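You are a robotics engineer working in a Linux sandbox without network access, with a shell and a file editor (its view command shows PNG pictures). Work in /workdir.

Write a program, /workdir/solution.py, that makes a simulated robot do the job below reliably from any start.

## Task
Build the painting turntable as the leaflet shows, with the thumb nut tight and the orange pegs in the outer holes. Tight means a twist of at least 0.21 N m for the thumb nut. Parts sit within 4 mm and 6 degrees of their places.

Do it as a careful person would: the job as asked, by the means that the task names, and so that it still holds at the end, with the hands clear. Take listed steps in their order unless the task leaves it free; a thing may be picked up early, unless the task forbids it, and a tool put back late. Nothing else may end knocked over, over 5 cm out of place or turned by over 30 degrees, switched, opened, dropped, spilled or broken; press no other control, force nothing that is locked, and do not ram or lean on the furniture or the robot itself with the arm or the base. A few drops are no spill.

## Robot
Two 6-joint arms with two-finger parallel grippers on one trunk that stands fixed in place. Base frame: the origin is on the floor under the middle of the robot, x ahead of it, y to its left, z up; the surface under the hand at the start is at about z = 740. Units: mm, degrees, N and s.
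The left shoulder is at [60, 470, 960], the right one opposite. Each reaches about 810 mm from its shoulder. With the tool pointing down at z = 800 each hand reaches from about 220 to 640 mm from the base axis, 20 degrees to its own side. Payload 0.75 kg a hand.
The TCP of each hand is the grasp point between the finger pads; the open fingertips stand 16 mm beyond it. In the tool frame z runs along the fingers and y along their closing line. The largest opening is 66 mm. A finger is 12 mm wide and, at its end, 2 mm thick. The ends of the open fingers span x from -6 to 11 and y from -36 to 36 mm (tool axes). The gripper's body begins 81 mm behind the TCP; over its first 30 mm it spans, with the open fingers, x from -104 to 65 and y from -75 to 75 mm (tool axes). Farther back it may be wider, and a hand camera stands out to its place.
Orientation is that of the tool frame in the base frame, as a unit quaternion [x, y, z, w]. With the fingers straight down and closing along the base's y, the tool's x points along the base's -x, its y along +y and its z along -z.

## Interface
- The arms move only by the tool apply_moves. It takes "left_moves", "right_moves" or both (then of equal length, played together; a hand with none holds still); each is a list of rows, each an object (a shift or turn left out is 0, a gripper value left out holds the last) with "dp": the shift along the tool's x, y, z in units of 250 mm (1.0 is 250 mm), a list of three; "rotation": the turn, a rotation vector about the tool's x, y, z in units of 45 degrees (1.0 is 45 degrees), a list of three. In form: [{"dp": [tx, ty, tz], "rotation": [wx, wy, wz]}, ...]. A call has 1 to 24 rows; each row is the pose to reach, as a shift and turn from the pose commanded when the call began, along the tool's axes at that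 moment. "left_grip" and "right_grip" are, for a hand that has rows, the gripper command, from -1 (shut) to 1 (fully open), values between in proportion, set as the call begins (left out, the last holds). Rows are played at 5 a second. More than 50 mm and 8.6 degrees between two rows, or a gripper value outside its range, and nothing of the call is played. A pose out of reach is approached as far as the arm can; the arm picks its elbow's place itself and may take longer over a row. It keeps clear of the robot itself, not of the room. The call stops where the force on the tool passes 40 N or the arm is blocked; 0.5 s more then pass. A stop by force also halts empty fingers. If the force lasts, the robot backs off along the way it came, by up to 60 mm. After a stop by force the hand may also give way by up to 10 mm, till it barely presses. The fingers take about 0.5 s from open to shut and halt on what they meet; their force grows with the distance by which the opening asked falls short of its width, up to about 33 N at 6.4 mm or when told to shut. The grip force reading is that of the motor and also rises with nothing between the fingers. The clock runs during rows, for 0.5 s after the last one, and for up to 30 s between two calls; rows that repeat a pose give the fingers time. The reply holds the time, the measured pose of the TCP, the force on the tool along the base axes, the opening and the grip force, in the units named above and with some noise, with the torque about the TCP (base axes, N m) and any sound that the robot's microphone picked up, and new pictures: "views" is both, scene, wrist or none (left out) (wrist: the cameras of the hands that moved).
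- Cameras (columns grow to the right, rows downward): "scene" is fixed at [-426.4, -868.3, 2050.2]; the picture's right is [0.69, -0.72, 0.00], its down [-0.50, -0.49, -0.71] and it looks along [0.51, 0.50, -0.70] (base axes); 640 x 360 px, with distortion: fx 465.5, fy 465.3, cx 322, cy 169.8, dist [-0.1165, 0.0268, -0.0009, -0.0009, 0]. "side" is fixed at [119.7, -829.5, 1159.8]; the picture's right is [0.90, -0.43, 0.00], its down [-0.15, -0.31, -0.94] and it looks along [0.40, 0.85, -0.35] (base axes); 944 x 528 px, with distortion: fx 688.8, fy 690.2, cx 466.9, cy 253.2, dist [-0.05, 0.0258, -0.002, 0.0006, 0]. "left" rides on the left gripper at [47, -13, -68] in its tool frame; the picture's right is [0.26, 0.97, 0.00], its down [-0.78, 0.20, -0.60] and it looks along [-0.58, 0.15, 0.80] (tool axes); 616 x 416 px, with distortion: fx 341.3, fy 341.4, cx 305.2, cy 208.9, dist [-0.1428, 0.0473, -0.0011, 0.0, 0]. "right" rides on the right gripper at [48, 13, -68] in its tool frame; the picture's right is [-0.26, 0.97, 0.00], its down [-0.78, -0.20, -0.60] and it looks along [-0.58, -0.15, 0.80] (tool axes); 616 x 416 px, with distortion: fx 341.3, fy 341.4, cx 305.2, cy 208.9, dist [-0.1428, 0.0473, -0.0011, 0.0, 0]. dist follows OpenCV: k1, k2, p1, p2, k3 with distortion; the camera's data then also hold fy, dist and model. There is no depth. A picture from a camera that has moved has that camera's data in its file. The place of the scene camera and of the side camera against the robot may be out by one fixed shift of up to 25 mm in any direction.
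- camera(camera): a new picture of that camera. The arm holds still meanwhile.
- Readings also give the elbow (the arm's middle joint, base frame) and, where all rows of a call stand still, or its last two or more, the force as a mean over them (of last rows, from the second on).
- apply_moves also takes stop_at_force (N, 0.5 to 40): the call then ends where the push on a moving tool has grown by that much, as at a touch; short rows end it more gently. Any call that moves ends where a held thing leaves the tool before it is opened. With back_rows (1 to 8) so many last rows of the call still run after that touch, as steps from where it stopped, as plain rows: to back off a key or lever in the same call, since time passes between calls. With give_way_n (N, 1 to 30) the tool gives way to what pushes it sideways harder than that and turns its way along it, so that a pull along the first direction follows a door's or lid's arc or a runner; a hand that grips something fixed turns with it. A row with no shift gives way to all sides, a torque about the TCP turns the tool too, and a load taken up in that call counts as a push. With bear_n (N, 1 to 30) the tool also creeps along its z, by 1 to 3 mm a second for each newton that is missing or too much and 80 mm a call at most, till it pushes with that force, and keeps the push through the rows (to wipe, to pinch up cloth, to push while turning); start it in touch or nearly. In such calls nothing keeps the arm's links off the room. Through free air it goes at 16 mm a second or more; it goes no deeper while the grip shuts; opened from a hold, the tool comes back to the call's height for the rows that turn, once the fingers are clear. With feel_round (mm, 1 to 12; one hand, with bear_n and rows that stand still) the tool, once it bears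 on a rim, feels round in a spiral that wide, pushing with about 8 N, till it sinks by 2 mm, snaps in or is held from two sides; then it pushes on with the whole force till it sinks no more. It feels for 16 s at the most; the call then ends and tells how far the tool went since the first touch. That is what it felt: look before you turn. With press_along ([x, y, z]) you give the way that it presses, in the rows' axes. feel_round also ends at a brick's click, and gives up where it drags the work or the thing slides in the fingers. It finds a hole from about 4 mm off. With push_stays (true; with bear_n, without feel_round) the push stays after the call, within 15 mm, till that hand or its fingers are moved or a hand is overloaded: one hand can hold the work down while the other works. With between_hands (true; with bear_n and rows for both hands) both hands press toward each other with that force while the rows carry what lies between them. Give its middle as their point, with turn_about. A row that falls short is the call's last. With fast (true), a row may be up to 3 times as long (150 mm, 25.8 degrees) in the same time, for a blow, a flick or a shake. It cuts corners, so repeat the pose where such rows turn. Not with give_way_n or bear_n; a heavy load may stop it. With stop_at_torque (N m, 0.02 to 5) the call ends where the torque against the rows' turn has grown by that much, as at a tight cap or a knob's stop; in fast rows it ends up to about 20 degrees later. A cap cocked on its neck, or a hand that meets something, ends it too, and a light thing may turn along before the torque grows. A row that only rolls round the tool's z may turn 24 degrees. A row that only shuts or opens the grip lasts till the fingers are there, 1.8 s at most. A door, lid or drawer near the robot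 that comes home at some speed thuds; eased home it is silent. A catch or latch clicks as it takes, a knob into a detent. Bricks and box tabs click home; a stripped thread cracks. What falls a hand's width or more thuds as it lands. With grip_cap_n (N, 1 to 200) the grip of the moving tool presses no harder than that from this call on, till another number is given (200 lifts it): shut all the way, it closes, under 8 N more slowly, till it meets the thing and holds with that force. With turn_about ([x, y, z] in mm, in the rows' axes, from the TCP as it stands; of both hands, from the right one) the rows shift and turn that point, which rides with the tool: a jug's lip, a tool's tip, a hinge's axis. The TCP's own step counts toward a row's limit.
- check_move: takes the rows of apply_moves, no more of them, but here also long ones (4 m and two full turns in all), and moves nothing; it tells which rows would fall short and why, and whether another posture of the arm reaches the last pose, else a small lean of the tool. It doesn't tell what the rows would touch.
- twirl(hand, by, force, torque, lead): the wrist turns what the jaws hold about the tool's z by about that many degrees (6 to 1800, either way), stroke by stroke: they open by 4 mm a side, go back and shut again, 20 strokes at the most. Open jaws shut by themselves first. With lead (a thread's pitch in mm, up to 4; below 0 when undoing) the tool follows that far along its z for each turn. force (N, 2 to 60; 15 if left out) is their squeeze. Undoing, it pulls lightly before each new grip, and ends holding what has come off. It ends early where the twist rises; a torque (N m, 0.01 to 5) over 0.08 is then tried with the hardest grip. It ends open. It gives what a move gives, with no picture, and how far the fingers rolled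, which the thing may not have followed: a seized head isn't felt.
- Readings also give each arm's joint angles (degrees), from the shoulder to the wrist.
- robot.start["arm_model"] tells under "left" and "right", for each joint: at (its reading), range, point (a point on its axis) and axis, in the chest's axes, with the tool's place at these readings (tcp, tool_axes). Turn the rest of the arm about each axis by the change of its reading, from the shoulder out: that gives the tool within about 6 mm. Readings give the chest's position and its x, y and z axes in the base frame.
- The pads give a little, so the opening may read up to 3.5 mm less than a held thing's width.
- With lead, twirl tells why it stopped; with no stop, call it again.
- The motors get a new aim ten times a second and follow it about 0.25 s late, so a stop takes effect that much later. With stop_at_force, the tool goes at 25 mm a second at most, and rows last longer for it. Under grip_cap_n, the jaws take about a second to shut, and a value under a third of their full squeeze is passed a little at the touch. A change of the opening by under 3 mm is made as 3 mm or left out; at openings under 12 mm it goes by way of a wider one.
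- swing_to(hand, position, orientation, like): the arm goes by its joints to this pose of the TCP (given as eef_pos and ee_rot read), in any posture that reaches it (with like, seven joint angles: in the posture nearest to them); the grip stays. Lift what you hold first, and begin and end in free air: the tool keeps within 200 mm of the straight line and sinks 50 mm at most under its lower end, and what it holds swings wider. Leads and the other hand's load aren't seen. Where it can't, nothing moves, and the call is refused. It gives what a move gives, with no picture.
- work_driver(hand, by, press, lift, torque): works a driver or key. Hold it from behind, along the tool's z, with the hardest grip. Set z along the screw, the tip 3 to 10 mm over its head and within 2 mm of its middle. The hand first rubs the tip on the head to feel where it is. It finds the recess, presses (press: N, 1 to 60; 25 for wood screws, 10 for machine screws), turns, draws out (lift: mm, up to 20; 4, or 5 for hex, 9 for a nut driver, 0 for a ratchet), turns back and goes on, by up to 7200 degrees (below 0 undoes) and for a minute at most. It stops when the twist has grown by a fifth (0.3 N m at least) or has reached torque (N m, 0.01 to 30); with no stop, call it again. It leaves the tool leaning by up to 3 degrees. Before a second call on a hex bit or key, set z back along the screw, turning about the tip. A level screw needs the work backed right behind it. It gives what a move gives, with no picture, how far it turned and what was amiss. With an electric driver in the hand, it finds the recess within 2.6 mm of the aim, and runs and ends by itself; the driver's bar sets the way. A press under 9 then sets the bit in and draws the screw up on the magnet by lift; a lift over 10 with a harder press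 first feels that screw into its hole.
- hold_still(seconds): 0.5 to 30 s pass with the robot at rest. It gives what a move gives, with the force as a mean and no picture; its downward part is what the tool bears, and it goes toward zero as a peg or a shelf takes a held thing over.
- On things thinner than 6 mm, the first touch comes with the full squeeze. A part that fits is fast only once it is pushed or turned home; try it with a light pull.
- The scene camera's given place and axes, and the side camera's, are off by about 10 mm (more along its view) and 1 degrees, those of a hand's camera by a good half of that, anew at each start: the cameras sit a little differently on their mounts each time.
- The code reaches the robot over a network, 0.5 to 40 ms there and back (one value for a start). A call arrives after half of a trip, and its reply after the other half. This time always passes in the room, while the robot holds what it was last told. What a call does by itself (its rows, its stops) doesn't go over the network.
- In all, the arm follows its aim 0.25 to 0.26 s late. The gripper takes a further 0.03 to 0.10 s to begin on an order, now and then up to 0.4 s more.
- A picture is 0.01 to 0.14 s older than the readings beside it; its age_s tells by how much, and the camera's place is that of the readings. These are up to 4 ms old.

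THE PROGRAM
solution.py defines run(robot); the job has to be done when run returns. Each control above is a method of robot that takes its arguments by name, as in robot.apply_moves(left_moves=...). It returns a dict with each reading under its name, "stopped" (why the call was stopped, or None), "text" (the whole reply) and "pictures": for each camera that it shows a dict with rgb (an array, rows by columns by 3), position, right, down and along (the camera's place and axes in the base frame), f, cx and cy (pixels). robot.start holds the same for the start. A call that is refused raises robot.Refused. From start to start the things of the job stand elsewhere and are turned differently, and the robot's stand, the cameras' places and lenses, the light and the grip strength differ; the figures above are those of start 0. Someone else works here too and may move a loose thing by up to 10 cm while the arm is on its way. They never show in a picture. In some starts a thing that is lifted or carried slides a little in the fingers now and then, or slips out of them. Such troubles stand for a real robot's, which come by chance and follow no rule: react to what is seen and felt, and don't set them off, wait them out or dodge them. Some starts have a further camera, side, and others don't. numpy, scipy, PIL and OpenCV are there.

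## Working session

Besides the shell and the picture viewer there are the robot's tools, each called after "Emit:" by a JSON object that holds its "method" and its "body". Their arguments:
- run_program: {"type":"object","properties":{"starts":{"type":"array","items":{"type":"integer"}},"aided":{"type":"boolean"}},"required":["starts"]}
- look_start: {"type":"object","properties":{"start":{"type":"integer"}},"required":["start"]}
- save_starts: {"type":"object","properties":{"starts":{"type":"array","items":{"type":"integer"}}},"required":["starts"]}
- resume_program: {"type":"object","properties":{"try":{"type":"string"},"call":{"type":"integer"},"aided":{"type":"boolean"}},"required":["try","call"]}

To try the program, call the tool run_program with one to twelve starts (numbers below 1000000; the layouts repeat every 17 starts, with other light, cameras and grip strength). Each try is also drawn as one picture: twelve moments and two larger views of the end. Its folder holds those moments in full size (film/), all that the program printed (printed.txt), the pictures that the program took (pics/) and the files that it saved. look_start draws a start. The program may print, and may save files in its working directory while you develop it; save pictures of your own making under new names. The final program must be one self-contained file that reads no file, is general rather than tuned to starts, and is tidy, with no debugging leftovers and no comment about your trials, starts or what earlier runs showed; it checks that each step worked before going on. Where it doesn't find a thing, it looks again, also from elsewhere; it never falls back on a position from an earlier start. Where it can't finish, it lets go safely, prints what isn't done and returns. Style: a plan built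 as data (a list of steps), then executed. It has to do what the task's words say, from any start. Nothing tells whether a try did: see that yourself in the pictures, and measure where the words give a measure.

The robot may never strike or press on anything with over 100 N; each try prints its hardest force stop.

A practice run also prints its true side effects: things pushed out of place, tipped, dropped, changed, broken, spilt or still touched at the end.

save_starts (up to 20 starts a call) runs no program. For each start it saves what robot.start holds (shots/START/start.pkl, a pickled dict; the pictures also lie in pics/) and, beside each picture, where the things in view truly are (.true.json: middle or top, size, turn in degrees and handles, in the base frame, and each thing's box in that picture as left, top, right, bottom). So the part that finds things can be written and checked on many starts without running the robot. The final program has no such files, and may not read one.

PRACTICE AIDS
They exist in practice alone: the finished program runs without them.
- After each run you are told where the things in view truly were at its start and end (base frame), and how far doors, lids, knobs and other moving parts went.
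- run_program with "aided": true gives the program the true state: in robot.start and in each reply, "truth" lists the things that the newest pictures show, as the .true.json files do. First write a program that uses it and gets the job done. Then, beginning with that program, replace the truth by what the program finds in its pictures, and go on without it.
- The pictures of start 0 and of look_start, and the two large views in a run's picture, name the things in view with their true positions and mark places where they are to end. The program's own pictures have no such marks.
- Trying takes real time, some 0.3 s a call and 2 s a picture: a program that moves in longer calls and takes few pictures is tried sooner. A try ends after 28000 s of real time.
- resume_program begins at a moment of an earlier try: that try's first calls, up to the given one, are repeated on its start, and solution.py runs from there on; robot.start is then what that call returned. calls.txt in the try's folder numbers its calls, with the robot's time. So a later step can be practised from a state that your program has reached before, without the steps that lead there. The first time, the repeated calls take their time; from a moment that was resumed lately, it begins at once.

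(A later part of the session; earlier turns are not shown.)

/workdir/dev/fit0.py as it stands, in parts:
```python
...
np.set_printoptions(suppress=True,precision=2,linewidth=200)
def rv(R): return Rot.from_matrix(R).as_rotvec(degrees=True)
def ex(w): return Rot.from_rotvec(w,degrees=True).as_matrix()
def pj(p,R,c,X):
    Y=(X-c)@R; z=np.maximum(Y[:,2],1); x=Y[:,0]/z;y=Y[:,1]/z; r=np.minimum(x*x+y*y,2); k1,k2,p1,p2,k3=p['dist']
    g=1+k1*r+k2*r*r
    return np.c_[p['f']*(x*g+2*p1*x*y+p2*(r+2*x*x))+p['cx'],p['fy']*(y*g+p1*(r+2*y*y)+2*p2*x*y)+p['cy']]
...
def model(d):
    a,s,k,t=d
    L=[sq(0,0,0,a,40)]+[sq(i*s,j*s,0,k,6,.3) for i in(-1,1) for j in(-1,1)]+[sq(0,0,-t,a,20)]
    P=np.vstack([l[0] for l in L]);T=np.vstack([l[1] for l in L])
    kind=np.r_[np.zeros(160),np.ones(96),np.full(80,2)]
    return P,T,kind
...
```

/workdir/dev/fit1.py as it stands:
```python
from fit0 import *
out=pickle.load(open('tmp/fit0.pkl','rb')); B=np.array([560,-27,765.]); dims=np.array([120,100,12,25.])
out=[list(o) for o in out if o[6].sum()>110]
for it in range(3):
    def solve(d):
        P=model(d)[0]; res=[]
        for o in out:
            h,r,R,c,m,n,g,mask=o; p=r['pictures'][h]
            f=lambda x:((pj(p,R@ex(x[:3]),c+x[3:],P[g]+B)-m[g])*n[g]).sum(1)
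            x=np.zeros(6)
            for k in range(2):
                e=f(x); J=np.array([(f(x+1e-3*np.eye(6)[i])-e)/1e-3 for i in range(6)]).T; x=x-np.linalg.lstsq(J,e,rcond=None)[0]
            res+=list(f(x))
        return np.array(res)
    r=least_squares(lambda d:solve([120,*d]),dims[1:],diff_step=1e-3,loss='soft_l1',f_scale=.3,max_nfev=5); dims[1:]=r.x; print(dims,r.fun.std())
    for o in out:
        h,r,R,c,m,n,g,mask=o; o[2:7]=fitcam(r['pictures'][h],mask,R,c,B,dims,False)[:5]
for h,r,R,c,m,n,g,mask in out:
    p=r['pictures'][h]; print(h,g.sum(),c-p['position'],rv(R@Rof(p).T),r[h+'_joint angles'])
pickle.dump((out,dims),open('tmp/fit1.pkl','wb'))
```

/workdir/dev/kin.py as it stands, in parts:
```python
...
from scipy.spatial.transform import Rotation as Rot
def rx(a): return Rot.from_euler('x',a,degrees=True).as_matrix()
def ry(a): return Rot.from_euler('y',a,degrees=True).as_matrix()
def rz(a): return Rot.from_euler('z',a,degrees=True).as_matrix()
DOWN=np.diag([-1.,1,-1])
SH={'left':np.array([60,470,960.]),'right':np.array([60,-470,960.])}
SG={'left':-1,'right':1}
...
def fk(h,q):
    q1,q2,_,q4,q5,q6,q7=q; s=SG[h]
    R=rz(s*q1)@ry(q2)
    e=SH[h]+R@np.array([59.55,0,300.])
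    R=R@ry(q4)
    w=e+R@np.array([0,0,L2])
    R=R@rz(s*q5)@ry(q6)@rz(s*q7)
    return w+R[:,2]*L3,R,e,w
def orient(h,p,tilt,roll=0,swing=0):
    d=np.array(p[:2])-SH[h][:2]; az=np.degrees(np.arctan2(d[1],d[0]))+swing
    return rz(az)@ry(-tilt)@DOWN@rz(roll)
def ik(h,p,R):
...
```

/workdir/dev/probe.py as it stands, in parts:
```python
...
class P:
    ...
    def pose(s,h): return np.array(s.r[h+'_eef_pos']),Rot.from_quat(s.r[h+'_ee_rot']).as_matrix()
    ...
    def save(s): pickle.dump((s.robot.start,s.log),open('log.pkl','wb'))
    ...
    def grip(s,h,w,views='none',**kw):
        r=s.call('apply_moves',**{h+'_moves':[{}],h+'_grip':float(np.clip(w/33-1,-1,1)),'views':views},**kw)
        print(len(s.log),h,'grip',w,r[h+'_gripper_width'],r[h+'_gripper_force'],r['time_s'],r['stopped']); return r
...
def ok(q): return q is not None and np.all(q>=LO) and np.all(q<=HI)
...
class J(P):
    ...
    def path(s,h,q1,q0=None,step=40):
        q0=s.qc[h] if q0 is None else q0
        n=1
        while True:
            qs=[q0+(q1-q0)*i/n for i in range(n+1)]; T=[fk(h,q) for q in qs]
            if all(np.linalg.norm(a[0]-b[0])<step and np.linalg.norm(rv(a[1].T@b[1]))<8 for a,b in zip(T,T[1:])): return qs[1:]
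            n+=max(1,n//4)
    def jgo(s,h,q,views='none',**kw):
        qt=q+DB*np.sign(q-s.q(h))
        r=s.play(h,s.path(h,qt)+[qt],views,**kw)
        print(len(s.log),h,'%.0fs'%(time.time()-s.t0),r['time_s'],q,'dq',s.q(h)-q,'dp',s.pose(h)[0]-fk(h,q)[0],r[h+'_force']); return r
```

```bash
cd /workdir; python3 dev/fit1.py
```

```text
[120.    99.83  11.33  24.37] 0.25675905670352833
[120.    99.77  10.88  24.25] 0.3560256095771718
[120.    99.69  10.52  24.15] 0.39922023722391253
right 201 [-4.98 12.92 -8.74] [-0.17  3.06 -3.24] [31.1, 29.1, 0.0, 58.2, 1.0, 79.2, -107.0]
right 210 [  1.81  13.5  -10.44] [-1.18  3.08 -2.88] [27.3, 44.5, 0.0, 24.8, 0.9, 116.1, -68.8]
right 169 [ 1.35 11.61 -8.99] [-0.28  2.35 -4.79] [53.5, 0.9, 0.0, 111.3, -40.8, 29.3, -69.5]
right 237 [ 7.67 15.84 -3.57] [-0.    3.46 -3.81] [29.7, -3.5, 0.0, 121.2, -0.2, 42.3, -57.6]
right 267 [ 9.67 16.77 -2.36] [ 0.04  3.58 -3.32] [25.2, -17.8, 0.0, 119.7, 4.1, 63.2, -54.1]
right 193 [ 8.73 13.96 -3.49] [-0.76  3.42 -3.23] [38.7, 28.4, 0.0, 60.6, 1.0, 76.7, -47.9]
right 217 [ 7.66 12.11 -8.73] [ 0.27  1.42 -5.03] [32.1, 3.5, 0.0, 118.1, -40.7, 36.2, -43.7]
right 284 [ 8.64 12.5  -5.76] [-0.31  1.73 -5.05] [35.4, 6.7, 0.0, 122.7, -34.6, 28.8, -33.4]
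right 281 [ 9.6  13.33 -2.68] [-0.78  2.86 -4.3 ] [49.8, -3.4, 0.0, 115.6, -15.4, 44.9, -27.5]
right 204 [15.33  8.94 -4.98] [-1.45  3.   -3.14] [45.9, 39.0, 0.0, 41.7, -0.3, 97.8, -14.4]
right 210 [14.38 12.07 -3.21] [-2.01  2.81 -3.65] [52.7, 22.9, 0.0, 76.1, -1.2, 78.1, -10.6]
right 222 [17.    8.28 -2.51] [-1.58  3.43 -3.15] [49.8, 24.2, 0.0, 68.8, 3.3, 75.3, -2.1]
right 287 [14.72 10.17  0.41] [-0.28  1.91 -5.24] [40.4, -15.6, 0.0, 146.7, -41.8, 18.1, 10.3]
right 294 [19.05  6.47 -3.7 ] [-1.55  2.9  -3.89] [53.1, 1.1, 0.0, 114.3, -3.2, 57.9, 14.8]
right 257 [19.53  5.39 -5.22] [-2.09  2.41 -3.52] [59.5, 20.9, 0.0, 76.5, -1.9, 86.3, 17.6]
right 180 [17.43  6.84  0.25] [-0.03  1.71 -4.98] [57.1, 3.0, 0.0, 116.7, -43.5, 36.5, 25.4]
right 295 [13.18 12.66  0.78] [ 1.21 -0.33 -5.47] [42.8, -16.1, 0.0, 149.5, -90.3, 18.3, 26.7]
right 142 [15.62 14.97 -1.56] [ 0.16  0.16 -5.88] [66.8, 23.6, 0.0, 105.6, -64.3, 32.6, 31.2]
right 157 [21.27  0.9  -4.95] [-2.1   2.56 -3.21] [63.7, 50.3, 0.0, 35.4, 0.1, 95.0, 34.2]
right 242 [20.74  0.61 -4.24] [-0.91  4.04 -3.16] [51.2, 3.0, 0.0, 114.0, 6.3, 38.5, 35.0]
right 227 [21.24 -0.97 -2.17] [-0.92  3.36 -3.76] [52.2, 29.8, 0.0, 65.0, -7.6, 72.4, 39.3]
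right 201 [21.35  1.63 -4.37] [-1.75  2.98 -3.85] [62.4, 26.5, 0.0, 79.7, -3.6, 62.6, 42.0]
right 232 [13.82 15.07  3.62] [ 0.78 -0.02 -5.83] [65.4, -8.9, 0.0, 143.4, -82.9, 25.2, 45.1]
right 219 [20.81 -3.85 -7.47] [-1.74  3.38 -3.16] [59.9, 33.6, 0.0, 65.5, 5.0, 67.7, 57.6]
right 228 [22.03 -5.39 -6.37] [-1.8   2.45 -3.74] [67.6, 43.0, 0.0, 56.2, -5.3, 73.9, 67.4]
right 159 [ 15.12 -13.56 -10.37] [-0.22  3.69 -2.82] [47.5, 30.0, 0.0, 58.0, 0.4, 69.6, 85.3]
right 248 [ 17.43 -13.56  -8.95] [-1.46  3.15 -2.83] [63.6, 43.8, 0.0, 30.4, -0.1, 93.3, 96.5]
right 203 [  7.43  -9.9  -19.91] [-0.43  4.11 -2.4 ] [51.0, 27.9, 0.0, 73.0, 9.0, 42.8, 127.4]
right 221 [ 11.6  -13.79 -18.03] [-0.44  3.76 -3.  ] [61.8, 25.8, 0.0, 65.5, -8.2, 53.6, 141.2]
right 203 [  2.72  -9.83 -22.99] [ 0.61  4.12 -1.88] [46.7, 50.3, 0.0, 30.2, 3.2, 52.5, 154.9]
left 243 [-1.97 -2.52  4.81] [-0.83 -1.64  0.43] [35.2, 23.5, 0.0, 78.6, -1.7, 46.2, -126.2]
left 212 [0.65 0.28 1.15] [ 0.13 -1.94  1.3 ] [22.7, 34.0, 0.0, 48.9, 7.2, 86.5, -107.5]
left 252 [ 0.23  4.75 -0.67] [ 0.41 -1.59  1.42] [12.3, -2.8, 0.0, 105.0, 25.4, 57.9, -103.0]
left 164 [1.02 3.05 1.34] [ 0.34 -2.27  0.72] [21.5, 34.7, 0.0, 70.2, -0.3, 74.0, -86.3]
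left 196 [-1.17  0.28 -1.59] [-0.53 -2.13  1.5 ] [39.9, 44.3, 0.0, 26.2, 3.2, 102.0, -76.0]
left 210 [-0.2   1.45  0.85] [-0.47 -2.25  0.65] [33.4, 22.5, 0.0, 64.8, -7.5, 76.7, -67.4]
left 224 [-4.23  7.76 -3.17] [ 0.87 -1.26  1.47] [16.3, -12.0, 0.0, 137.1, 45.8, 29.5, -65.5]
left 194 [0.75 2.98 1.06] [ 0.16 -2.11  0.9 ] [30.1, 14.0, 0.0, 90.8, 3.8, 69.6, -63.6]
left 225 [-0.75  4.68 -0.7 ] [ 0.28 -1.93  0.93] [22.0, -5.5, 0.0, 127.4, 13.8, 44.2, -63.3]
left 266 [-4.23  5.92 -6.3 ] [ 0.85 -1.17  1.79] [25.3, -25.1, 0.0, 144.6, 54.9, 34.8, -60.6]
left 212 [-1.8   3.97 -1.25] [-0.01 -2.11  1.  ] [29.1, 21.1, 0.0, 80.1, 5.5, 64.5, -46.1]
left 190 [-1.82  3.51 -1.2 ] [-0.14 -2.23  1.  ] [35.7, 50.2, 0.0, 42.2, 1.5, 79.7, -45.0]
left 185 [-4.36  5.09 -3.85] [ 0.49 -1.86  1.29] [27.4, -6.2, 0.0, 132.6, 31.6, 31.0, -39.7]
left 255 [-1.45  2.   -3.01] [-0.62 -2.22  0.93] [45.1, -10.6, 0.0, 105.3, -2.2, 76.9, -19.5]
left 207 [-9.62  4.96 -7.35] [ 1.83 -0.61  1.12] [40.5, 10.2, 0.0, 129.0, 83.6, 32.6, -17.5]
left 258 [-5.18  4.9  -5.9 ] [ 0.52 -1.59  1.32] [36.8, -3.5, 0.0, 128.7, 39.9, 34.8, -16.4]
left 264 [-2.7   2.74 -2.34] [-0.47 -2.11  0.97] [42.5, -1.6, 0.0, 95.7, -0.7, 72.4, -14.2]
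left 278 [-2.76  1.7  -0.2 ] [-1.2  -1.78 -0.14] [46.0, -10.3, 0.0, 123.6, -21.9, 46.2, -9.6]
left 288 [-2.91  1.76 -1.48] [-1.45 -1.49  0.15] [54.6, -17.1, 0.0, 127.2, -14.1, 39.9, -2.1]
left 269 [-5.6   1.73 -1.55] [-1.28 -1.38 -0.24] [47.9, -11.1, 0.0, 138.7, -15.3, 15.1, 6.4]
left 190 [-3.68  5.28  2.31] [-0.33 -1.18  0.56] [43.6, 31.6, 0.0, 78.4, 1.8, 66.9, 14.0]
left 229 [-5.72  2.23 -2.17] [-0.73 -1.87  0.62] [54.0, 9.9, 0.0, 97.0, -5.0, 62.5, 23.6]
left 190 [-4.85  3.2  -4.73] [-0.75 -1.67  0.69] [41.9, -8.7, 0.0, 113.6, 2.7, 45.3, 32.9]
left 251 [-8.09  1.79 -2.96] [-0.8  -1.48  0.64] [51.8, 17.6, 0.0, 96.0, 0.2, 40.4, 40.4]
left 207 [-6.65  2.22 -1.13] [-0.41 -1.66  0.84] [50.5, 16.8, 0.0, 86.8, 2.5, 70.0, 41.8]
left 231 [-7.24  0.51 -1.21] [-0.49 -1.54  0.79] [49.7, 8.2, 0.0, 97.1, -2.5, 54.8, 45.0]
left 148 [ 4.37  6.47 -1.55] [-1.6   0.07 -0.25] [51.2, 29.5, 0.0, 79.4, 0.9, 39.0, 59.4]
left 140 [-5.73 -1.37  7.84] [-1.86 -3.21  1.23] [44.2, 64.9, 0.0, 16.1, -1.0, 90.9, 63.0]
left 238 [-8.49  1.57 -3.46] [-1.11 -1.48  0.9 ] [66.0, 32.6, 0.0, 69.6, -0.5, 65.2, 64.3]
left 269 [-10.08   0.73  -2.49] [-0.71 -1.12  1.03] [57.5, 27.2, 0.0, 77.8, 14.5, 44.7, 78.9]
left 216 [-9.24 -1.42 -2.39] [-0.8  -1.43  1.2 ] [62.5, 40.8, 0.0, 43.4, -1.0, 84.4, 87.0]
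left 201 [-12.69  -2.22  -0.14] [-1.19 -1.06  0.17] [50.4, 47.5, 0.0, 53.2, -8.4, 36.0, 124.4]
left 149 [-9.59 -4.74  3.25] [-0.78 -1.01  0.27] [42.6, 32.2, 0.0, 79.7, 4.6, 25.0, 147.8]
left 135 [-11.24  -8.25   0.66] [-0.98 -1.01 -0.26] [53.3, 44.4, 0.0, 58.9, -27.7, 48.9, 163.2]
left 123 [-8.03 -5.98  3.74] [-0.88 -1.47  0.2 ] [42.0, 34.5, 0.0, 73.2, -8.6, 42.7, 171.1]
```

```bash
cd /workdir; cat > dev/fit2.py <<'EOF'
from fit0 import *
out,dims=pickle.load(open('tmp/fit1.pkl','rb')); B=np.array([560,-27,765.]); P=model(dims)[0]
def frames(h,q):
    q1,q2,_,q4,q5,q6,q7=q; s=SG[h]; ax=[];pt=[]
    R=rz(s*q1); ax+=[s*R[:,2],R[:,1]]; pt+=[SH[h],SH[h]]; R=R@ry(q2); e=SH[h]+R@np.array([59.55,0,300]); ax.append(R[:,1]); pt.append(e)
    R=R@ry(q4); w=e+R[:,2]*300; ax.append(s*R[:,2]); pt.append(w); R=R@rz(s*q5); ax.append(R[:,1]); pt.append(w); R=R@ry(q6); ax.append(s*R[:,2]); pt.append(w); R=R@rz(s*q7)
    return np.array(ax),np.array(pt),e,w,R
def tau(h,q):
    ax,pt,e,w,R=frames(h,q)
    ms=[(0.8,SH[h]+(e-SH[h])*.7,2),(0.9,e+(w-e)*.6,3),(0.95,w+R@np.array([-10,0,85]),6)]
    return np.array([sum(np.dot(ax[j],np.cross(c-pt[j],[0,0,-9.81*m]))/1000 for m,c,k in ms if j<k) for j in range(6)])
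D=[]
for h,r,R,c,m,n,g,mask in out:
    if g.sum()<150: continue
    p=r['pictures'][h]; f=lambda x:((pj(p,R@ex(x[:3]),c+x[3:],P[g]+B)-m[g])*n[g]).sum(1)
    e=f(np.zeros(6)); J=np.array([(f(1e-3*np.eye(6)[i])-e)/1e-3 for i in range(6)]).T
    C=np.linalg.inv(J.T@J)*(.3**2*10)+np.diag([.02]*3+[.1]*3)**2
    W=np.linalg.cholesky(np.linalg.inv(C)).T
    # joints from the camera's read pose
    Rc,cc=Rof(p),np.array(p['position'])
    D.append(dict(h=h,q=np.array(r[h+'_joint angles']),R=R,c=c,W=W,Rc=Rc,cc=cc))
for d in D: d['tau']=tau(d['h'],d['q'])
I=[0,1,3,4,5,6]
def res(x,raw=False):
    o=[]
    for d in D:
        h=d['h']; y=x[5:].reshape(2,-1)[int(h=='left')]
        dq=np.zeros(7); dq[I]=y[:6]+y[12:18]*d['tau']*USE[0]+y[18:24]*np.tanh(d['tau']/.05)*USE[1]
        p0,R0=fk(h,d['q'])[:2]; p1,R1=fk(h,d['q']+dq)[:2]
        R=R1@ex(y[6:9])@R0.T@d['Rc']; c=p1+R1@(R0.T@(d['cc']-p0)+y[9:12])
        Rb=rz(x[3]); R=Rb.T@R; c=B+Rb.T@(c-B-x[:3])/(1+x[4]/120)
        e=np.r_[rv(d['R'].T@R),c-d['c']]
        o.append(e if raw else d['W']@e)
    if raw: return np.array(o)
    return np.r_[np.concatenate(o),x*.05]
for USE in ((0,0),(1,0),(1,1)):
    r=least_squares(res,np.zeros(5+48),loss='soft_l1',max_nfev=12); x=r.x
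    print(USE,r.cost,'base',B+x[:3],x[3:5]); print(x[5:].reshape(8,6)); e=res(x,True); print(np.median(abs(e),0)*1.48)
for d,k in zip(D,e): print(d['h'],k,d['tau'],(d['W']@k).std().round(1))
EOF
time python3 dev/fit2.py
```

```text
(0, 0) 2048.3064721593764 base [560.19 -29.71 765.19] [-0.21  0.47]
[[-1.16  3.06 -2.99  1.22  3.1   0.92]
 [ 0.25 -1.16  1.5  -2.95 -1.41  0.53]
 [ 0.    0.    0.   -0.   -0.    0.  ]
 [-0.   -0.    0.   -0.   -0.   -0.  ]
 [ 0.64 -0.8   1.27 -1.04 -2.16  0.23]
 [-0.41  0.1  -1.24  2.24  0.63 -0.49]
 [ 0.    0.    0.    0.    0.    0.  ]
 [ 0.    0.    0.    0.    0.    0.  ]]
[0.99 0.22 0.17 3.79 3.79 2.78]
(1, 0) 4288.055411556311 base [560.06 -27.47 765.04] [0.17 0.04]
[[-1.06  0.69 -0.29  1.12  1.76  1.04]
 [ 0.48 -1.    1.18 -0.67 -0.33  0.08]
 [-0.    0.14 -0.21 -0.16  0.57 -0.03]
 [-0.    0.    0.   -0.   -0.   -0.  ]
 [ 0.32 -0.81  0.2  -0.96 -1.66  0.47]
 [ 0.   -0.14 -0.64  0.5   0.08 -0.16]
 [-0.    0.08  0.08  0.48 -0.45  0.  ]
 [ 0.    0.    0.    0.    0.    0.  ]]
[0.9  0.55 0.2  9.96 4.41 3.48]
(1, 1) 3448.4520623791077 base [560.06 -27.38 765.  ] [0.2 0.1]
[[-0.85  0.51 -0.28  1.32  1.57  1.14]
 [ 0.65 -0.89  1.34 -0.61 -0.38  0.02]
 [ 0.    0.18 -0.37 -0.05  0.51 -0.02]
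 [-0.    0.51 -0.28 -0.3   0.81 -0.31]
 [ 0.37 -0.63  0.25 -0.81 -1.12  0.62]
 [-0.56  0.03 -0.84  0.45  0.15 -0.11]
 [ 0.    0.06  0.2   0.16 -0.33  0.  ]
 [ 0.   -0.63  0.25  0.35 -0.75 -0.03]]
[1.62 0.43 0.27 7.6  3.82 2.99]
right [ -1.71  -0.33   0.22   8.24 -14.01  -6.55] [ 0.    9.22  4.54 -0.1   0.16 -0.02] 17.3
right [ -2.6   -0.72  -0.71   3.43 -13.48  -6.04] [ 0.   10.04  4.06 -0.09 -0.04  0.01] 18.0
right [ -1.29  -1.08  -0.16   6.6  -12.28   2.93] [ 0.    6.11  4.59  0.16  0.36 -0.06] 15.2
right [ -1.77  -0.76   0.19  -5.18 -12.87   1.3 ] [ 0.    5.17  4.2  -0.07  0.32 -0.03] 15.5
right [ -2.3   -0.69   0.    -7.34 -12.2    5.51] [ 0.    3.72  4.55 -0.12  0.26 -0.02] 25.3
right [ -1.46  -0.2    0.32  -5.13 -12.73  -8.45] [ 0.    9.25  4.64 -0.08  0.26 -0.02] 15.9
right [ -1.21  -0.51  -0.03  -3.93 -14.37   3.74] [ 0.    5.97  4.13  0.19  0.22 -0.05] 14.6
right [ -1.21  -0.38  -0.01  -5.3  -14.25   0.27] [ 0.    6.    3.77  0.1   0.27 -0.05] 19.3
right [ -1.61  -0.69  -0.13  -5.71 -10.     0.89] [ 0.    5.43  4.45  0.08  0.36 -0.04] 13.3
right [ -1.09  -0.17   0.07 -10.75  -7.8   -7.68] [ 0.   10.    4.44 -0.02  0.11 -0.  ] 18.4
right [-1.52 -0.06  0.14 -9.68 -8.18 -4.42] [ 0.    8.52  4.46 -0.    0.13 -0.  ] 16.5
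right [ -1.35  -0.1    0.25 -11.83  -4.71  -5.93] [ 0.    8.82  4.63 -0.05  0.25  0.  ] 18.1
right [-1.71 -0.41 -0.09 -9.41 -8.85  0.81] [ 0.    3.27  3.82  0.09  0.33 -0.04] 16.8
right [ -1.7   -0.33   0.02 -14.35  -0.83   2.89] [ 0.    5.69  4.14  0.05  0.18 -0.  ] 22.4
right [ -1.63  -0.26   0.12 -13.33   0.38  -1.47] [ 0.    8.23  4.39  0.05  0.04 -0.  ] 18.4
right [ -1.28  -0.56  -0.19 -10.86  -4.08  -3.92] [ 0.    6.05  4.27  0.27  0.23 -0.04] 14.0
right [-2.61  0.62  0.68 -6.23 -8.62  0.54] [ 0.    3.17  3.78  0.12 -0.12 -0.07] 34.5
right [ -1.23  -0.69  -0.23 -15.11  -0.23 -10.71] [ 0.   10.8   4.44  0.05  0.07 -0.  ] 27.7
right [ -1.71  -0.2   -0.01 -14.2    4.54   1.57] [0.   6.08 4.3  0.   0.39 0.03] 20.3
right [ -1.61  -0.48  -0.39 -14.25   2.73  -9.43] [0.   9.36 4.62 0.15 0.24 0.  ] 24.1
right [ -1.48  -0.37  -0.35 -14.54   1.9   -5.8 ] [0.   8.86 4.43 0.1  0.22 0.01] 21.0
right [-2.39  1.24  0.99 -8.04 -7.67 -4.09] [ 0.    3.97  3.68  0.2  -0.13 -0.06] 35.7
right [ -1.34  -0.43  -0.22 -13.33   6.39  -5.41] [0.   9.66 4.56 0.02 0.23 0.02] 22.3
right [ -1.36  -0.62  -0.42 -14.65   6.4   -9.64] [ 0.   10.33  4.46  0.15  0.13  0.01] 29.8
right [-1.84 -0.48 -0.32 -6.03 13.95 -3.96] [0.   9.46 4.69 0.09 0.31 0.04] 10.7
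right [-1.9  -0.5  -0.23 -8.97 14.52 -9.32] [ 0.   10.31  4.38  0.09  0.16  0.02] 16.2
right [-1.4  -0.37  0.05  2.92 11.21  3.27] [ 0.    9.29  4.73 -0.02  0.42  0.03] 9.6
right [-1.82  0.29 -0.12 -0.07 16.29  1.29] [0.   9.13 4.78 0.15 0.39 0.04] 11.0
right [-2.16  0.07  0.09  7.07  7.15 -3.27] [ 0.   11.2   4.85  0.    0.52  0.02] 9.7
left [-0.33  0.09  0.15  0.58  2.24 -3.05] [ 0.    8.78  4.66 -0.06  0.37 -0.04] 5.3
left [-0.16 -0.1  -0.08  0.54 -0.44 -0.78] [ 0.    9.6   4.47 -0.19  0.12 -0.02] 1.0
left [ 0.07 -0.07 -0.11 -1.19 -2.15 -0.42] [ 0.    5.62  4.56 -0.37  0.21 -0.04] 3.1
left [ 0.16 -0.54 -0.19 -1.33 -2.58 -0.89] [ 0.    9.45  4.26 -0.09  0.02 -0.  ] 7.6
left [ 0.16 -0.22 -0.03  2.52 -1.23  1.8 ] [ 0.   10.22  4.26 -0.13  0.13 -0.01] 2.3
left [-0.18 -0.23 -0.2   0.17 -1.98 -1.26] [ 0.    8.65  4.63  0.01  0.25 -0.03] 4.5
left [ 0.24 -0.03  0.18  2.37 -3.23  1.07] [ 0.    3.96  4.06 -0.26  0.2   0.  ] 3.5
left [ 0.01 -0.05  0.18 -0.88 -1.15 -1.77] [ 0.    7.44  4.36 -0.13  0.12 -0.01] 3.6
left [ 0.01 -0.03  0.3   0.39 -1.62 -0.09] [ 0.    4.69  3.97 -0.17  0.22 -0.01] 2.1
left [ 0.47 -0.03  0.06  2.69 -0.24  2.02] [ 0.    2.59  4.32 -0.34  0.13  0.02] 2.3
left [ 0.3  -0.06  0.1   1.64 -2.79  0.25] [ 0.    8.43  4.56 -0.13  0.26 -0.01] 4.4
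left [ 0.38 -0.1   0.05  2.53 -4.09  0.21] [ 0.   10.91  4.56 -0.09  0.17 -0.01] 10.6
left [ 0.34 -0.1   0.15  3.38 -0.92  2.3 ] [ 0.    4.58  3.95 -0.19  0.29  0.01] 4.2
left [ 0.22 -0.14  0.07  1.2   0.78  0.1 ] [ 0.    4.65  4.57 -0.    0.2  -0.01] 2.9
left [1.94 0.33 0.39 3.27 0.19 6.46] [ 0.    5.97  3.32 -0.23 -0.21  0.07] 19.7
left [ 0.38  0.23  0.29  3.9  -0.16  3.46] [ 0.    4.97  4.   -0.21  0.22  0.04] 5.8
left [ 0.25 -0.09  0.06  2.26 -0.52 -0.  ] [ 0.    5.86  4.65 -0.01  0.27 -0.01] 1.9
left [ 0.05 -0.08 -0.45  1.13 -0.35 -1.6 ] [ 0.    4.52  4.4   0.16  0.32 -0.04] 3.4
left [ 0.18 -0.   -0.43  1.25  0.53 -0.46] [ 0.    3.86  4.6   0.1   0.46 -0.02] 4.5
left [ 0.07  0.22 -0.57  3.21 -0.13  1.48] [ 0.    4.05  4.03  0.03  0.53 -0.01] 8.5
left [-0.35  0.47  0.26  2.31 -4.35 -3.68] [0.   9.17 4.25 0.   0.13 0.  ] 9.2
left [ 0.59 -0.05 -0.19  3.76 -0.42  0.69] [ 0.    7.03  4.43  0.09  0.23 -0.  ] 4.4
left [ 0.49  0.4  -0.01  2.94 -1.12  3.11] [0.   5.02 4.7  0.03 0.46 0.03] 2.6
left [ 0.6   0.29 -0.11  5.36 -0.36  2.86] [0.   7.92 4.43 0.05 0.41 0.03] 9.5
left [ 0.41  0.24  0.14  4.8  -0.72 -0.42] [0.   7.82 4.42 0.03 0.16 0.01] 6.0
left [ 0.64  0.03 -0.15  4.85  0.89  0.24] [0.   6.97 4.56 0.09 0.33 0.02] 5.1
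left [ 0.74  0.57  0.43  5.75 -0.34  2.87] [0.   9.51 4.5  0.09 0.21 0.02] 6.5
left [0.07 0.58 0.53 7.8  1.37 1.96] [ 0.    9.14  4.65 -0.05  0.4   0.05] 15.1
left [0.65 0.55 0.65 6.96 0.71 2.02] [ 0.   10.22  4.52  0.11  0.16  0.02] 7.2
left [0.09 1.15 0.38 8.15 0.84 1.48] [ 0.   11.    4.82  0.15  0.5   0.06] 10.9
real	1m23.796s
user	1m26.068s
sys	0m0.207s
```

```bash
cd /workdir; python3 - <<'EOF'
import re
s=open('dev/kin.py').read()
s=s.replace("def rx(a): return Rot.from_euler('x',a,degrees=True).as_matrix()","def rx(a):\n    a=np.radians(a);c,s=np.cos(a),np.sin(a);return np.array([[1,0,0],[0,c,-s],[0,s,c]])")
s=s.replace("def ry(a): return Rot.from_euler('y',a,degrees=True).as_matrix()","def ry(a):\n    a=np.radians(a);c,s=np.cos(a),np.sin(a);return np.array([[c,0,s],[0,1,0],[-s,0,c]])")
s=s.replace("def rz(a): return Rot.from_euler('z',a,degrees=True).as_matrix()","def rz(a):\n    a=np.radians(a);c,s=np.cos(a),np.sin(a);return np.array([[c,-s,0],[s,c,0],[0,0,1]])")
open('dev/kin.py','w').write(s)
s=open('dev/fit0.py').read()
s=s.replace("def rv(R): return Rot.from_matrix(R).as_rotvec(degrees=True)","def rv(R): return np.degrees(cv2.Rodrigues(R)[0][:,0])").replace("def ex(w): return Rot.from_rotvec(w,degrees=True).as_matrix()","def ex(w): return cv2.Rodrigues(np.radians(np.array(w,float)))[0]")
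open('dev/fit0.py','w').write(s)
s=open('dev/fit2.py').read()
s=s.replace("""    r=least_squares(res,np.zeros(5+48),loss='soft_l1',max_nfev=12); x=r.x
    print(USE,r.cost,""","""    x=np.zeros(53)
    for k in range(3):
        e=res(x); J=np.array([(res(x+1e-2*v)-e)/1e-2 for v in np.eye(len(x))]).T; dx=0*x
        for it in range(30):
            w=np.ones(len(e)); n=6*len(D); w[:n]=np.repeat(1/np.sqrt(1+((e+J@dx)[:n].reshape(-1,6)**2).mean(1)/(2+300*.7**it)),6)
            dx=-np.linalg.lstsq(J*w[:,None],e*w,rcond=None)[0]
        x+=dx
    print(USE,np.median(abs(res(x))),""").replace("(d['W']@k).std().round(1))","(d['W']@k).std().round(1))")
s=s.replace("e=np.r_[rv(d['R'].T@R),c-d['c']]","e=np.r_[Rot.from_matrix(d['R'].T@R).as_rotvec(degrees=True),c-d['c']]")
open('dev/fit2.py','w').write(s)
EOF
time python3 dev/fit2.py
```

```text
(0, 0) 0.6057246861350722 base [560.03 -37.95 767.83] [-0.95  0.31]
[[ -1.33   0.3   -0.41   1.15   2.89 -18.08]
 [ -0.03   0.4   21.03 -19.52   6.93   2.96]
 [ -0.    -0.     0.    -0.    -0.     0.  ]
 [  0.    -0.    -0.     0.     0.     0.  ]
 [  1.17   0.24  -0.21  -1.09  -1.83  -9.45]
 [ -0.26   0.   -10.72   0.81  -5.33  -2.67]
 [ -0.    -0.     0.     0.     0.     0.  ]
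 [  0.     0.     0.     0.     0.    -0.  ]]
[0.1  0.12 0.07 0.64 0.8  0.86]
(1, 0) 0.5673140857153998 base [560.46 -37.62 767.36] [-0.93  0.36]
[[ -1.34   0.45  -0.52   1.16   2.88 -16.77]
 [ -0.01   0.38  19.69 -19.08   6.22   3.31]
 [  0.    -0.01   0.01   0.17   0.05   0.07]
 [  0.     0.    -0.    -0.     0.    -0.  ]
 [  1.12   0.24  -0.12  -1.08  -1.84  -7.39]
 [ -0.25  -0.    -8.63   1.56  -3.51  -2.47]
 [  0.     0.    -0.02   0.01   0.03   0.79]
 [  0.     0.     0.     0.     0.     0.  ]]
[0.09 0.1  0.08 0.61 0.62 0.82]
(1, 1) 0.5149211993090391 base [560.58 -37.51 766.92] [-0.93  0.36]
[[ -1.33   0.21  -0.23   1.14   2.86 -15.55]
 [ -0.02   0.4   18.48 -18.8    5.51   3.67]
 [ -0.    -0.01   0.     0.06   0.23  -1.45]
 [  0.     0.21  -0.23   0.01  -0.08   0.08]
 [  1.11   0.13  -0.05  -1.09  -1.88  -4.18]
 [ -0.26  -0.02  -5.42   2.45  -0.72  -2.25]
 [ -0.     0.    -0.03   0.03   0.01  -2.74]
 [  0.     0.13  -0.05  -0.     0.04   0.22]]
[0.09 0.1  0.07 0.58 0.61 0.81]
right [ 0.05 -0.03 -0.07 -0.19  0.02 -0.31] [ 0.    9.22  4.54 -0.1   0.16 -0.02] 0.8
right [-0.14 -0.19 -0.23  2.13  1.17  3.55] [ 0.   10.04  4.06 -0.09 -0.04  0.01] 8.0
right [-0.2  -0.65 -0.   -0.3  -3.11 -3.78] [ 0.    6.11  4.59  0.16  0.36 -0.06] 1.3
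right [ 0.04 -0.05 -0.08 -0.07  0.35  0.04] [ 0.    5.17  4.2  -0.07  0.32 -0.03] 0.6
right [ 0.01 -0.03 -0.05 -0.13 -0.05 -0.18] [ 0.    3.72  4.55 -0.12  0.26 -0.02] 0.5
right [-0.04 -0.07 -0.08 -0.83  0.25 -0.56] [ 0.    9.25  4.64 -0.08  0.26 -0.02] 0.8
right [ 0.05 -0.14  0.06 -0.97  0.09  0.08] [ 0.    5.97  4.13  0.19  0.22 -0.05] 1.0
right [ 0.03 -0.04  0.04 -0.45  0.12  0.08] [ 0.    6.    3.77  0.1   0.27 -0.05] 0.6
right [ 0.01 -0.04  0.01  0.1   0.25 -0.07] [ 0.    5.43  4.45  0.08  0.36 -0.04] 0.6
right [-0.05 -0.11 -0.09 -0.91  0.62 -0.23] [ 0.   10.    4.44 -0.02  0.11 -0.  ] 0.8
right [-0.22  0.14 -0.02  0.16 -1.33 -1.35] [ 0.    8.52  4.46 -0.    0.13 -0.  ] 0.7
right [-0.08  0.05  0.02 -0.46  0.18 -0.69] [ 0.    8.82  4.63 -0.05  0.25  0.  ] 1.5
right [ 0.09  0.14  0.02  1.03 -0.32  1.02] [ 0.    3.27  3.82  0.09  0.33 -0.04] 1.2
right [ 0.01 -0.09 -0.01 -0.38  0.47  0.45] [ 0.    5.69  4.14  0.05  0.18 -0.  ] 0.5
right [-0.   -0.07 -0.   -0.76  0.61  0.01] [ 0.    8.23  4.39  0.05  0.04 -0.  ] 1.2
right [ 0.2  -0.13 -0.02 -0.15  1.54  1.33] [ 0.    6.05  4.27  0.27  0.23 -0.04] 1.2
right [ 0.16  0.08  0.02 -0.21 -0.24  1.02] [ 0.    3.17  3.78  0.12 -0.12 -0.07] 1.1
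right [-0.05 -0.11 -0.07 -0.47  0.4  -0.51] [ 0.   10.8   4.44  0.05  0.07 -0.  ] 0.8
right [ 0.   -0.09 -0.04  0.1  -0.11  0.52] [0.   6.08 4.3  0.   0.39 0.03] 1.1
right [-0.17  0.04 -0.07 -0.73 -0.25 -1.12] [0.   9.36 4.62 0.15 0.24 0.  ] 1.4
right [-0.01  0.08 -0.08  0.18 -0.72  0.33] [0.   8.86 4.43 0.1  0.22 0.01] 1.0
right [-0.16  0.29  0.07  1.03 -2.11  0.38] [ 0.    3.97  3.68  0.2  -0.13 -0.06] 1.4
right [ 0.06  0.04 -0.05  0.28 -0.41  0.6 ] [0.   9.66 4.56 0.02 0.23 0.02] 0.9
right [ 0.17 -0.01 -0.03  0.02 -0.21  1.14] [ 0.   10.33  4.46  0.15  0.13  0.01] 0.7
right [-0.06 -0.21 -0.04  0.46  1.26  0.61] [0.   9.46 4.69 0.09 0.31 0.04] 0.8
right [-0.1   0.01  0.03 -0.2   0.35 -0.68] [ 0.   10.31  4.38  0.09  0.16  0.02] 0.4
right [ 0.21 -0.17  0.01  0.37 -1.71  1.03] [ 0.    9.29  4.73 -0.02  0.42  0.03] 1.3
right [-0.03  0.08  0.03 -0.55  0.22 -0.2 ] [0.   9.13 4.78 0.15 0.39 0.04] 0.5
right [-0.2   0.06  0.05  0.55  1.32 -0.13] [ 0.   11.2   4.85  0.    0.52  0.02] 0.6
left [ 0.06  0.14  0.1  -0.82  0.31 -0.75] [ 0.    8.78  4.66 -0.06  0.37 -0.04] 0.7
left [-0.14  0.15  0.03 -0.4   0.95 -1.03] [ 0.    9.6   4.47 -0.19  0.12 -0.02] 0.8
left [ 0.01  0.   -0.05 -0.1   0.53  0.64] [ 0.    5.62  4.56 -0.37  0.21 -0.04] 0.6
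left [-0.18  0.05 -0.   -0.68 -0.89 -2.19] [ 0.    9.45  4.26 -0.09  0.02 -0.  ] 0.9
left [-0.1  -0.04 -0.03  0.68  0.68  0.14] [ 0.   10.22  4.26 -0.13  0.13 -0.01] 0.6
left [-0.01  0.07 -0.07 -0.58  0.41 -0.27] [ 0.    8.65  4.63  0.01  0.25 -0.03] 0.7
left [ 0.05 -0.08 -0.02  0.6   0.15 -0.39] [ 0.    3.96  4.06 -0.26  0.2   0.  ] 0.8
left [-0.26  0.02  0.03 -0.68  0.04 -2.48] [ 0.    7.44  4.36 -0.13  0.12 -0.01] 1.0
left [-0.08 -0.08  0.05  0.24  0.46 -0.47] [ 0.    4.69  3.97 -0.17  0.22 -0.01] 0.8
left [ 0.2  -0.11 -0.14  1.17  1.38  1.29] [ 0.    2.59  4.32 -0.34  0.13  0.02] 1.0
left [-0.06 -0.04 -0.05  0.27  0.21 -0.63] [ 0.    8.43  4.56 -0.13  0.26 -0.01] 0.5
left [-0.12 -0.02 -0.09 -0.16 -0.09 -0.96] [ 0.   10.91  4.56 -0.09  0.17 -0.01] 1.6
left [ 0.18 -0.19 -0.14  1.04  1.18  0.35] [ 0.    4.58  3.95 -0.19  0.29  0.01] 1.3
left [ 0.05 -0.06  0.01 -0.14  0.92  1.22] [ 0.    4.65  4.57 -0.    0.2  -0.01] 0.8
left [ 0.08 -0.05 -0.03  0.42  0.27 -0.08] [ 0.    5.97  3.32 -0.23 -0.21  0.07] 0.7
left [ 0.14  0.   -0.09  0.24  0.51  0.8 ] [ 0.    4.97  4.   -0.21  0.22  0.04] 0.8
left [-0.03 -0.06 -0.04  0.27  0.63  0.16] [ 0.    5.86  4.65 -0.01  0.27 -0.01] 0.6
left [ 0.    0.01  0.02 -0.06  0.01  0.29] [ 0.    4.52  4.4   0.16  0.32 -0.04] 0.3
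left [ 0.04  0.01  0.07 -0.34  0.22  0.83] [ 0.    3.86  4.6   0.1   0.46 -0.02] 0.7
left [ 0.06  0.06 -0.19  0.92  0.44  0.32] [ 0.    4.05  4.03  0.03  0.53 -0.01] 2.4
left [-0.86  0.27  0.04 -1.76 -1.7  -5.69] [0.   9.17 4.25 0.   0.13 0.  ] 2.1
left [-0.03 -0.12 -0.1   0.43  0.42 -0.54] [ 0.    7.03  4.43  0.09  0.23 -0.  ] 0.7
left [-0.01  0.18  0.03 -1.73 -0.44  1.72] [0.   5.02 4.7  0.03 0.46 0.03] 1.4
left [ 0.01 -0.09 -0.07  0.5   0.67 -0.19] [0.   7.92 4.43 0.05 0.41 0.03] 1.1
left [-0.2  -0.09 -0.1  -0.23  0.11 -2.08] [0.   7.82 4.42 0.03 0.16 0.01] 1.0
left [-0.05 -0.28 -0.17 -0.07  1.65 -1.74] [0.   6.97 4.56 0.09 0.33 0.02] 0.9
left [ 0.04 -0.02  0.08 -0.17  0.13  0.55] [0.   9.51 4.5  0.09 0.21 0.02] 0.8
left [ 0.04 -0.06 -0.01  0.03  0.33  0.18] [ 0.    9.14  4.65 -0.05  0.4   0.05] 0.7
left [ 0.1  -0.18 -0.06 -0.39  1.46 -0.07] [ 0.   10.22  4.52  0.11  0.16  0.02] 0.5
left [ 0.03 -0.02 -0.03 -0.29  0.19 -0.23] [ 0.   11.    4.82  0.15  0.5   0.06] 0.7
real	0m17.582s
user	0m18.734s
sys	0m0.221s
```

```bash
cd /workdir; cat >> dev/fit2.py <<'EOF'
EOF
python3 - <<'EOF'
s=open('/workdir/dev/fit2.py').read()
s=s.replace("for USE in ((0,0),(1,0),(1,1)):","for USE in ((0,0),):").replace("return np.r_[np.concatenate(o),x*.05]","return np.r_[np.concatenate(o),x*.05,x[[13,37]]*3]")
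s=s[:s.index("for d,k in zip(D,e)")]+"pickle.dump(x,open('tmp/cal3.pkl','wb'))\n"
open('/workdir/dev/fit2b.py','w').write(s)
EOF
python3 dev/fit2b.py
cat > solution.py <<'EOF'
import sys; sys.path.insert(0,'/workdir/dev')
from probe import *
CAM={'left':(np.array([47.4,-13,-67.5]),Rot.from_rotvec([-31.17,-23.96,72.42],degrees=True).as_matrix()),'right':(np.array([47.6,12.3,-68.6]),Rot.from_rotvec([-25.67,-33.39,100.82],degrees=True).as_matrix())}
X=pickle.load(open('/workdir/tmp/cal3.pkl','rb'))
OFF={h:np.insert(X[5:].reshape(2,-1)[int(h=='left')][:6],2,0) for h in SG}
def run(robot):
    b=J(robot); rng=np.random.default_rng(1)
    def look(h,T,zmin,views):
        for tilt,roll,swing in views:
            for d in range(30,200,8):
                R=orient(h,T,tilt,0,swing)@rz(roll)
                p=np.array(T)-R@(CAM[h][1][:,2]*d)+R@np.array([0,0,5])
                q=ik(h,p,R)
                low=min([(p+R@np.array([x,y,-81]))[2] for x in(-104,65) for y in(-75,75)]+[(p+R@np.array([x,y,16]))[2] for x in(-6,11) for y in(-36,36)]+[(p+R@[65,0,-55])[2]])
                if q is not None and ok(q-OFF[h]) and low>zmin: break
            else: print('none',T,tilt,roll); continue
            q=q-OFF[h]
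            if min(fk(h,x)[0][2] for x in b.path(h,q))<zmin+12 or np.abs(q-b.q(h)).max()>25:
                p0,R0=b.pose(h); qu=ik(h,p0+[-15,0,70],R0)
                if ok(qu): b.jgo(h,qu)
                qu=ik(h,p+[-15,0,70],R)
                if ok(qu): b.jgo(h,qu-OFF[h])
            b.jgo(h,q,'wrist'); print('   ',T,tilt,roll,swing)
    try:
        park={h:ik(h,np.array([250,-SG[h]*420,1000]),orient(h,[250,-SG[h]*420],0)) for h in SG}
        for h in SG: b.jgo(h,park[h])
        h='right'
        look(h,[384,-469,745],770,[(-30,0,0),(0,0,0),(25,0,0),(25,0,60)])
        for w in (56,46,36,26,16,8,0): b.grip(h,w,'wrist')
        b.grip(h,66)
        look(h,[425,-310,756],770,[(-30,0,0),(0,0,0),(30,0,0),(40,0,-50)])
        look(h,[537,-248,770],800,[(-10,0,0),(30,0,0),(40,0,40),(30,160,0)])
        look(h,[554,-316,752],800,[(0,0,0),(20,0,60),(30,160,0)])
        look(h,[580,-425,760],800,[(0,0,0),(20,0,60),(30,160,0)])
        look(h,[650,-190,750],795,[(30,0,0),(45,0,0),(35,160,0)])
        look(h,[560,-38,785],815,[(25,0,0),(45,0,0),(35,160,0)])
        look(h,[460,-138,765],795,[(0,0,0),(30,0,0),(30,160,0)])
        b.jgo(h,ik(h,np.array([400,-200,950]),orient(h,[400,-200],0))); b.jgo(h,park[h])
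        h='left'
        look(h,[368,333,830],850,[(-30,0,0),(0,0,0),(30,0,0),(30,0,-50),(30,160,0)])
        for w in (56,46,36,26,16,8,0): b.grip(h,w,'wrist')
        b.grip(h,66)
        look(h,[584,369,830],850,[(20,0,0),(30,160,0)])
        look(h,[470,210,790],850,[(0,0,0),(20,0,40),(30,160,0)])
        look(h,[460,62,765],850,[(10,0,0),(30,160,0)])
        b.jgo(h,ik(h,np.array([400,200,950]),orient(h,[400,200],0))); b.jgo(h,park[h])
    finally: b.save()
EOF
```

```text
(0, 0) 0.6104290187665686 base [559.99 -38.16 767.74] [-0.95  0.33]
[[ -1.32   0.31  -0.42   1.14   2.89   2.93]
 [  0.03   0.41   0.03 -14.37  -5.35   2.87]
 [ -0.     0.     0.     0.    -0.    -0.  ]
 [ -0.     0.     0.    -0.    -0.    -0.  ]
 [  1.19   0.23  -0.2   -1.08  -1.84   1.27]
 [ -0.26  -0.02  -0.02   3.29   3.85  -2.54]
 [  0.    -0.     0.     0.    -0.     0.  ]
 [  0.     0.     0.     0.     0.     0.  ]]
[0.09 0.12 0.07 0.58 0.92 0.83]
```

Emit:
{"method": "run_program", "body": {"starts": [3], "aided": true}}

```text
start 3: the program ran to its end; ended at 261 s after 131 calls; force stops 0; side effects: none; picture: runs/006_start3/film.png
truly, at the start (base frame, mm): ball bearing middle [384.0, -469.0, 744.0], turned 37.0 degrees; turntable hub middle [537.0, -248.0, 764.0], turned -6.0 degrees; cross arm middle [554.0, -316.0, 746.0], turned -2.0 degrees; cross arm middle [610.0, -369.0, 746.0], turned -2.0 degrees; canvas peg middle [425.0, -310.0, 756.0], turned 44.0 degrees; grooved post middle [368.0, 333.0, 788.0], turned -104.0 degrees; splash panel middle [507.0, 270.0, 788.0], turned 15.0 degrees; canvas peg middle [548.0, -425.0, 763.0], turned -90.0 degrees; grooved post middle [584.0, 369.0, 788.0], turned -82.0 degrees; splash panel middle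 [517.0, 235.0, 788.0], turned 15.0 degrees; canvas peg middle [593.0, -426.0, 763.0], turned -90.0 degrees; grooved post middle [721.0, 258.0, 788.0], turned -94.0 degrees; splash panel middle [526.0, 201.0, 788.0], turned 15.0 degrees; canvas peg middle [558.0, -186.0, 756.0], turned 151.0 degrees; grooved post middle [785.0, 309.0, 788.0], turned -77.0 degrees; splash panel middle [536.0, 166.0, 788.0], turned 15.0 degrees
truly, at the end (base frame, mm): ball bearing middle [384.0, -469.0, 744.0], turned 37.0 degrees; turntable hub middle [537.0, -248.0, 764.0], turned -6.0 degrees; cross arm middle [554.0, -316.0, 746.0], turned -2.0 degrees; cross arm middle [610.0, -369.0, 746.0], turned -2.0 degrees; canvas peg middle [425.0, -310.0, 756.0], turned 44.0 degrees; grooved post middle [368.0, 333.0, 788.0], turned -104.0 degrees; splash panel middle [507.0, 270.0, 788.0], turned 15.0 degrees; canvas peg middle [548.0, -425.0, 763.0], turned -90.0 degrees; grooved post middle [584.0, 369.0, 788.0], turned -82.0 degrees; splash panel middle [517.0, 235.0, 788.0], turned 15.0 degrees; canvas peg middle [593.0, -426.0, 763.0], turned -90.0 degrees; grooved post middle [721.0, 258.0, 788.0], turned -94.0 degrees; splash panel middle [526.0, 201.0, 788.0], turned 15.0 degrees; canvas peg middle [558.0, -186.0, 756.0], turned 151.0 degrees; grooved post middle [785.0, 309.0, 788.0], turned -77.0 degrees; splash panel middle [536.0, 166.0, 788.0], turned 15.0 degrees
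[-0.1, -0.3, -3.1]
116 left 106s 224.2 [33.29 21.63  0.   98.28  1.08 61.91  0.83] dq [-0.11  0.31  0.    0.02  0.21  0.03 -0.69] dp [-0.49  0.52 -2.36] [-0.2, -0.1, 2.1]
    [470, 210, 790] 0 0 0
117 left 107s 225.6 [34.31 14.26  0.   95.44  1.24 72.45  1.51] dq [-0.15  0.17  0.   -0.14  0.22  0.26 -0.11] dp [ 0.   0.4 -0.5] [0.3, 0.5, -2.4]
118 left 107s 227.8 [ 54.43   7.49   0.   106.64 -19.94  60.17  71.92] dq [ 0.17 -0.26  0.    0.4   0.07 -0.38  0.34] dp [-1.65 -0.39 -0.27] [2.8, -4.2, -0.2]
119 left 109s 229.1 [ 52.57  15.52   0.   110.38 -23.22  48.68  75.76] dq [ 0.03  0.39  0.   -0.15  0.3   0.3   0.1 ] dp [-1.05  0.26 -2.37] [0.9, -0.6, 1.9]
    [470, 210, 790] 20 0 40
120 left 109s 230.5 [ 54.43   7.79   0.   106.61 -19.99  60.49  72.41] dq [-0.02 -0.2   0.   -0.13  0.21  0.02 -0.05] dp [-0.  -0.8  1.9] [0.7, 0.0, -3.1]
122 left 111s 237.2 [  27.55    9.15    0.    106.36    4.29   36.4  -167.07] dq [-0.11  0.44  0.   -0.51  0.96 -0.16 -0.8 ] dp [ 2.29 -2.39 -0.02] [-1.0, 1.4, 1.3]
123 left 113s 238.4 [  26.49   18.1     0.    108.52    6.97   25.39 -170.73] dq [ 0.17  0.48  0.    0.12  0.67  0.13 -0.29] dp [-2.78 -1.4  -4.82] [0.9, 0.1, 1.5]
    [470, 210, 790] 30 160 0
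124 left 113s 239.8 [  27.68    9.49    0.    106.63    4.74   36.45 -167.03] dq [0.01 0.01 0.   0.08 0.66 0.07 0.17] dp [-1.2 -1.  -0.6] [0.9, 0.2, -3.2]
125 left 115s 244.9 [49.18 14.46  0.   94.84  0.13 62.55  3.93] dq [ 0.11  0.3   0.   -0.06 -0.04  0.16  0.17] dp [-0.83 -0.22 -2.06] [-2.8, 4.0, -0.4]
126 left 116s 246.1 [47.63 21.62  0.   98.45  0.35 51.76  2.41] dq [-0.    0.29  0.    0.04  0.24  0.15 -0.27] dp [-1.3   0.48 -2.59] [0.4, -0.5, 2.4]
    [460, 62, 765] 10 0 0
127 left 116s 247.5 [49.15 14.65  0.   95.01  0.29 62.64  3.88] dq [-0.16  0.05  0.   -0.17  0.23  0.02  0.01] dp [ 0.9 -0.3  0.5] [0.6, -1.2, -2.8]
128 left 118s 252.7 [  40.42   24.56    0.     81.94    3.96   45.41 -166.78] dq [-0.12  0.54  0.   -0.41  0.47  0.07 -0.02] dp [ 1.2  -1.03 -2.61] [-4.9, 4.1, -0.1]
129 left 119s 253.8 [  39.22   31.65    0.     84.26    5.66   36.09 -169.52] dq [ 0.02  0.42  0.    0.12  0.47  0.13 -0.17] dp [-2.06  0.08 -5.06] [-0.2, -0.5, 2.2]
    [460, 62, 765] 30 160 0
130 left 121s 259.0 [38.45 17.05  0.   88.33 -0.   74.61 -0.  ] dq [-0.22  0.21  0.    0.16  0.12  0.32  0.02] dp [-0.7  2.2 -2.4] [4.3, -3.1, -0.6]
131 left 122s 261.4 [ 14.74 -30.2    0.   129.69  -0.    80.5   -0.  ] dq [-0.4  -0.92  0.    0.72  0.42 -0.2  -0.66] dp [-3.   0.7 -0.6] [2.3, -1.1, 0.3]
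```

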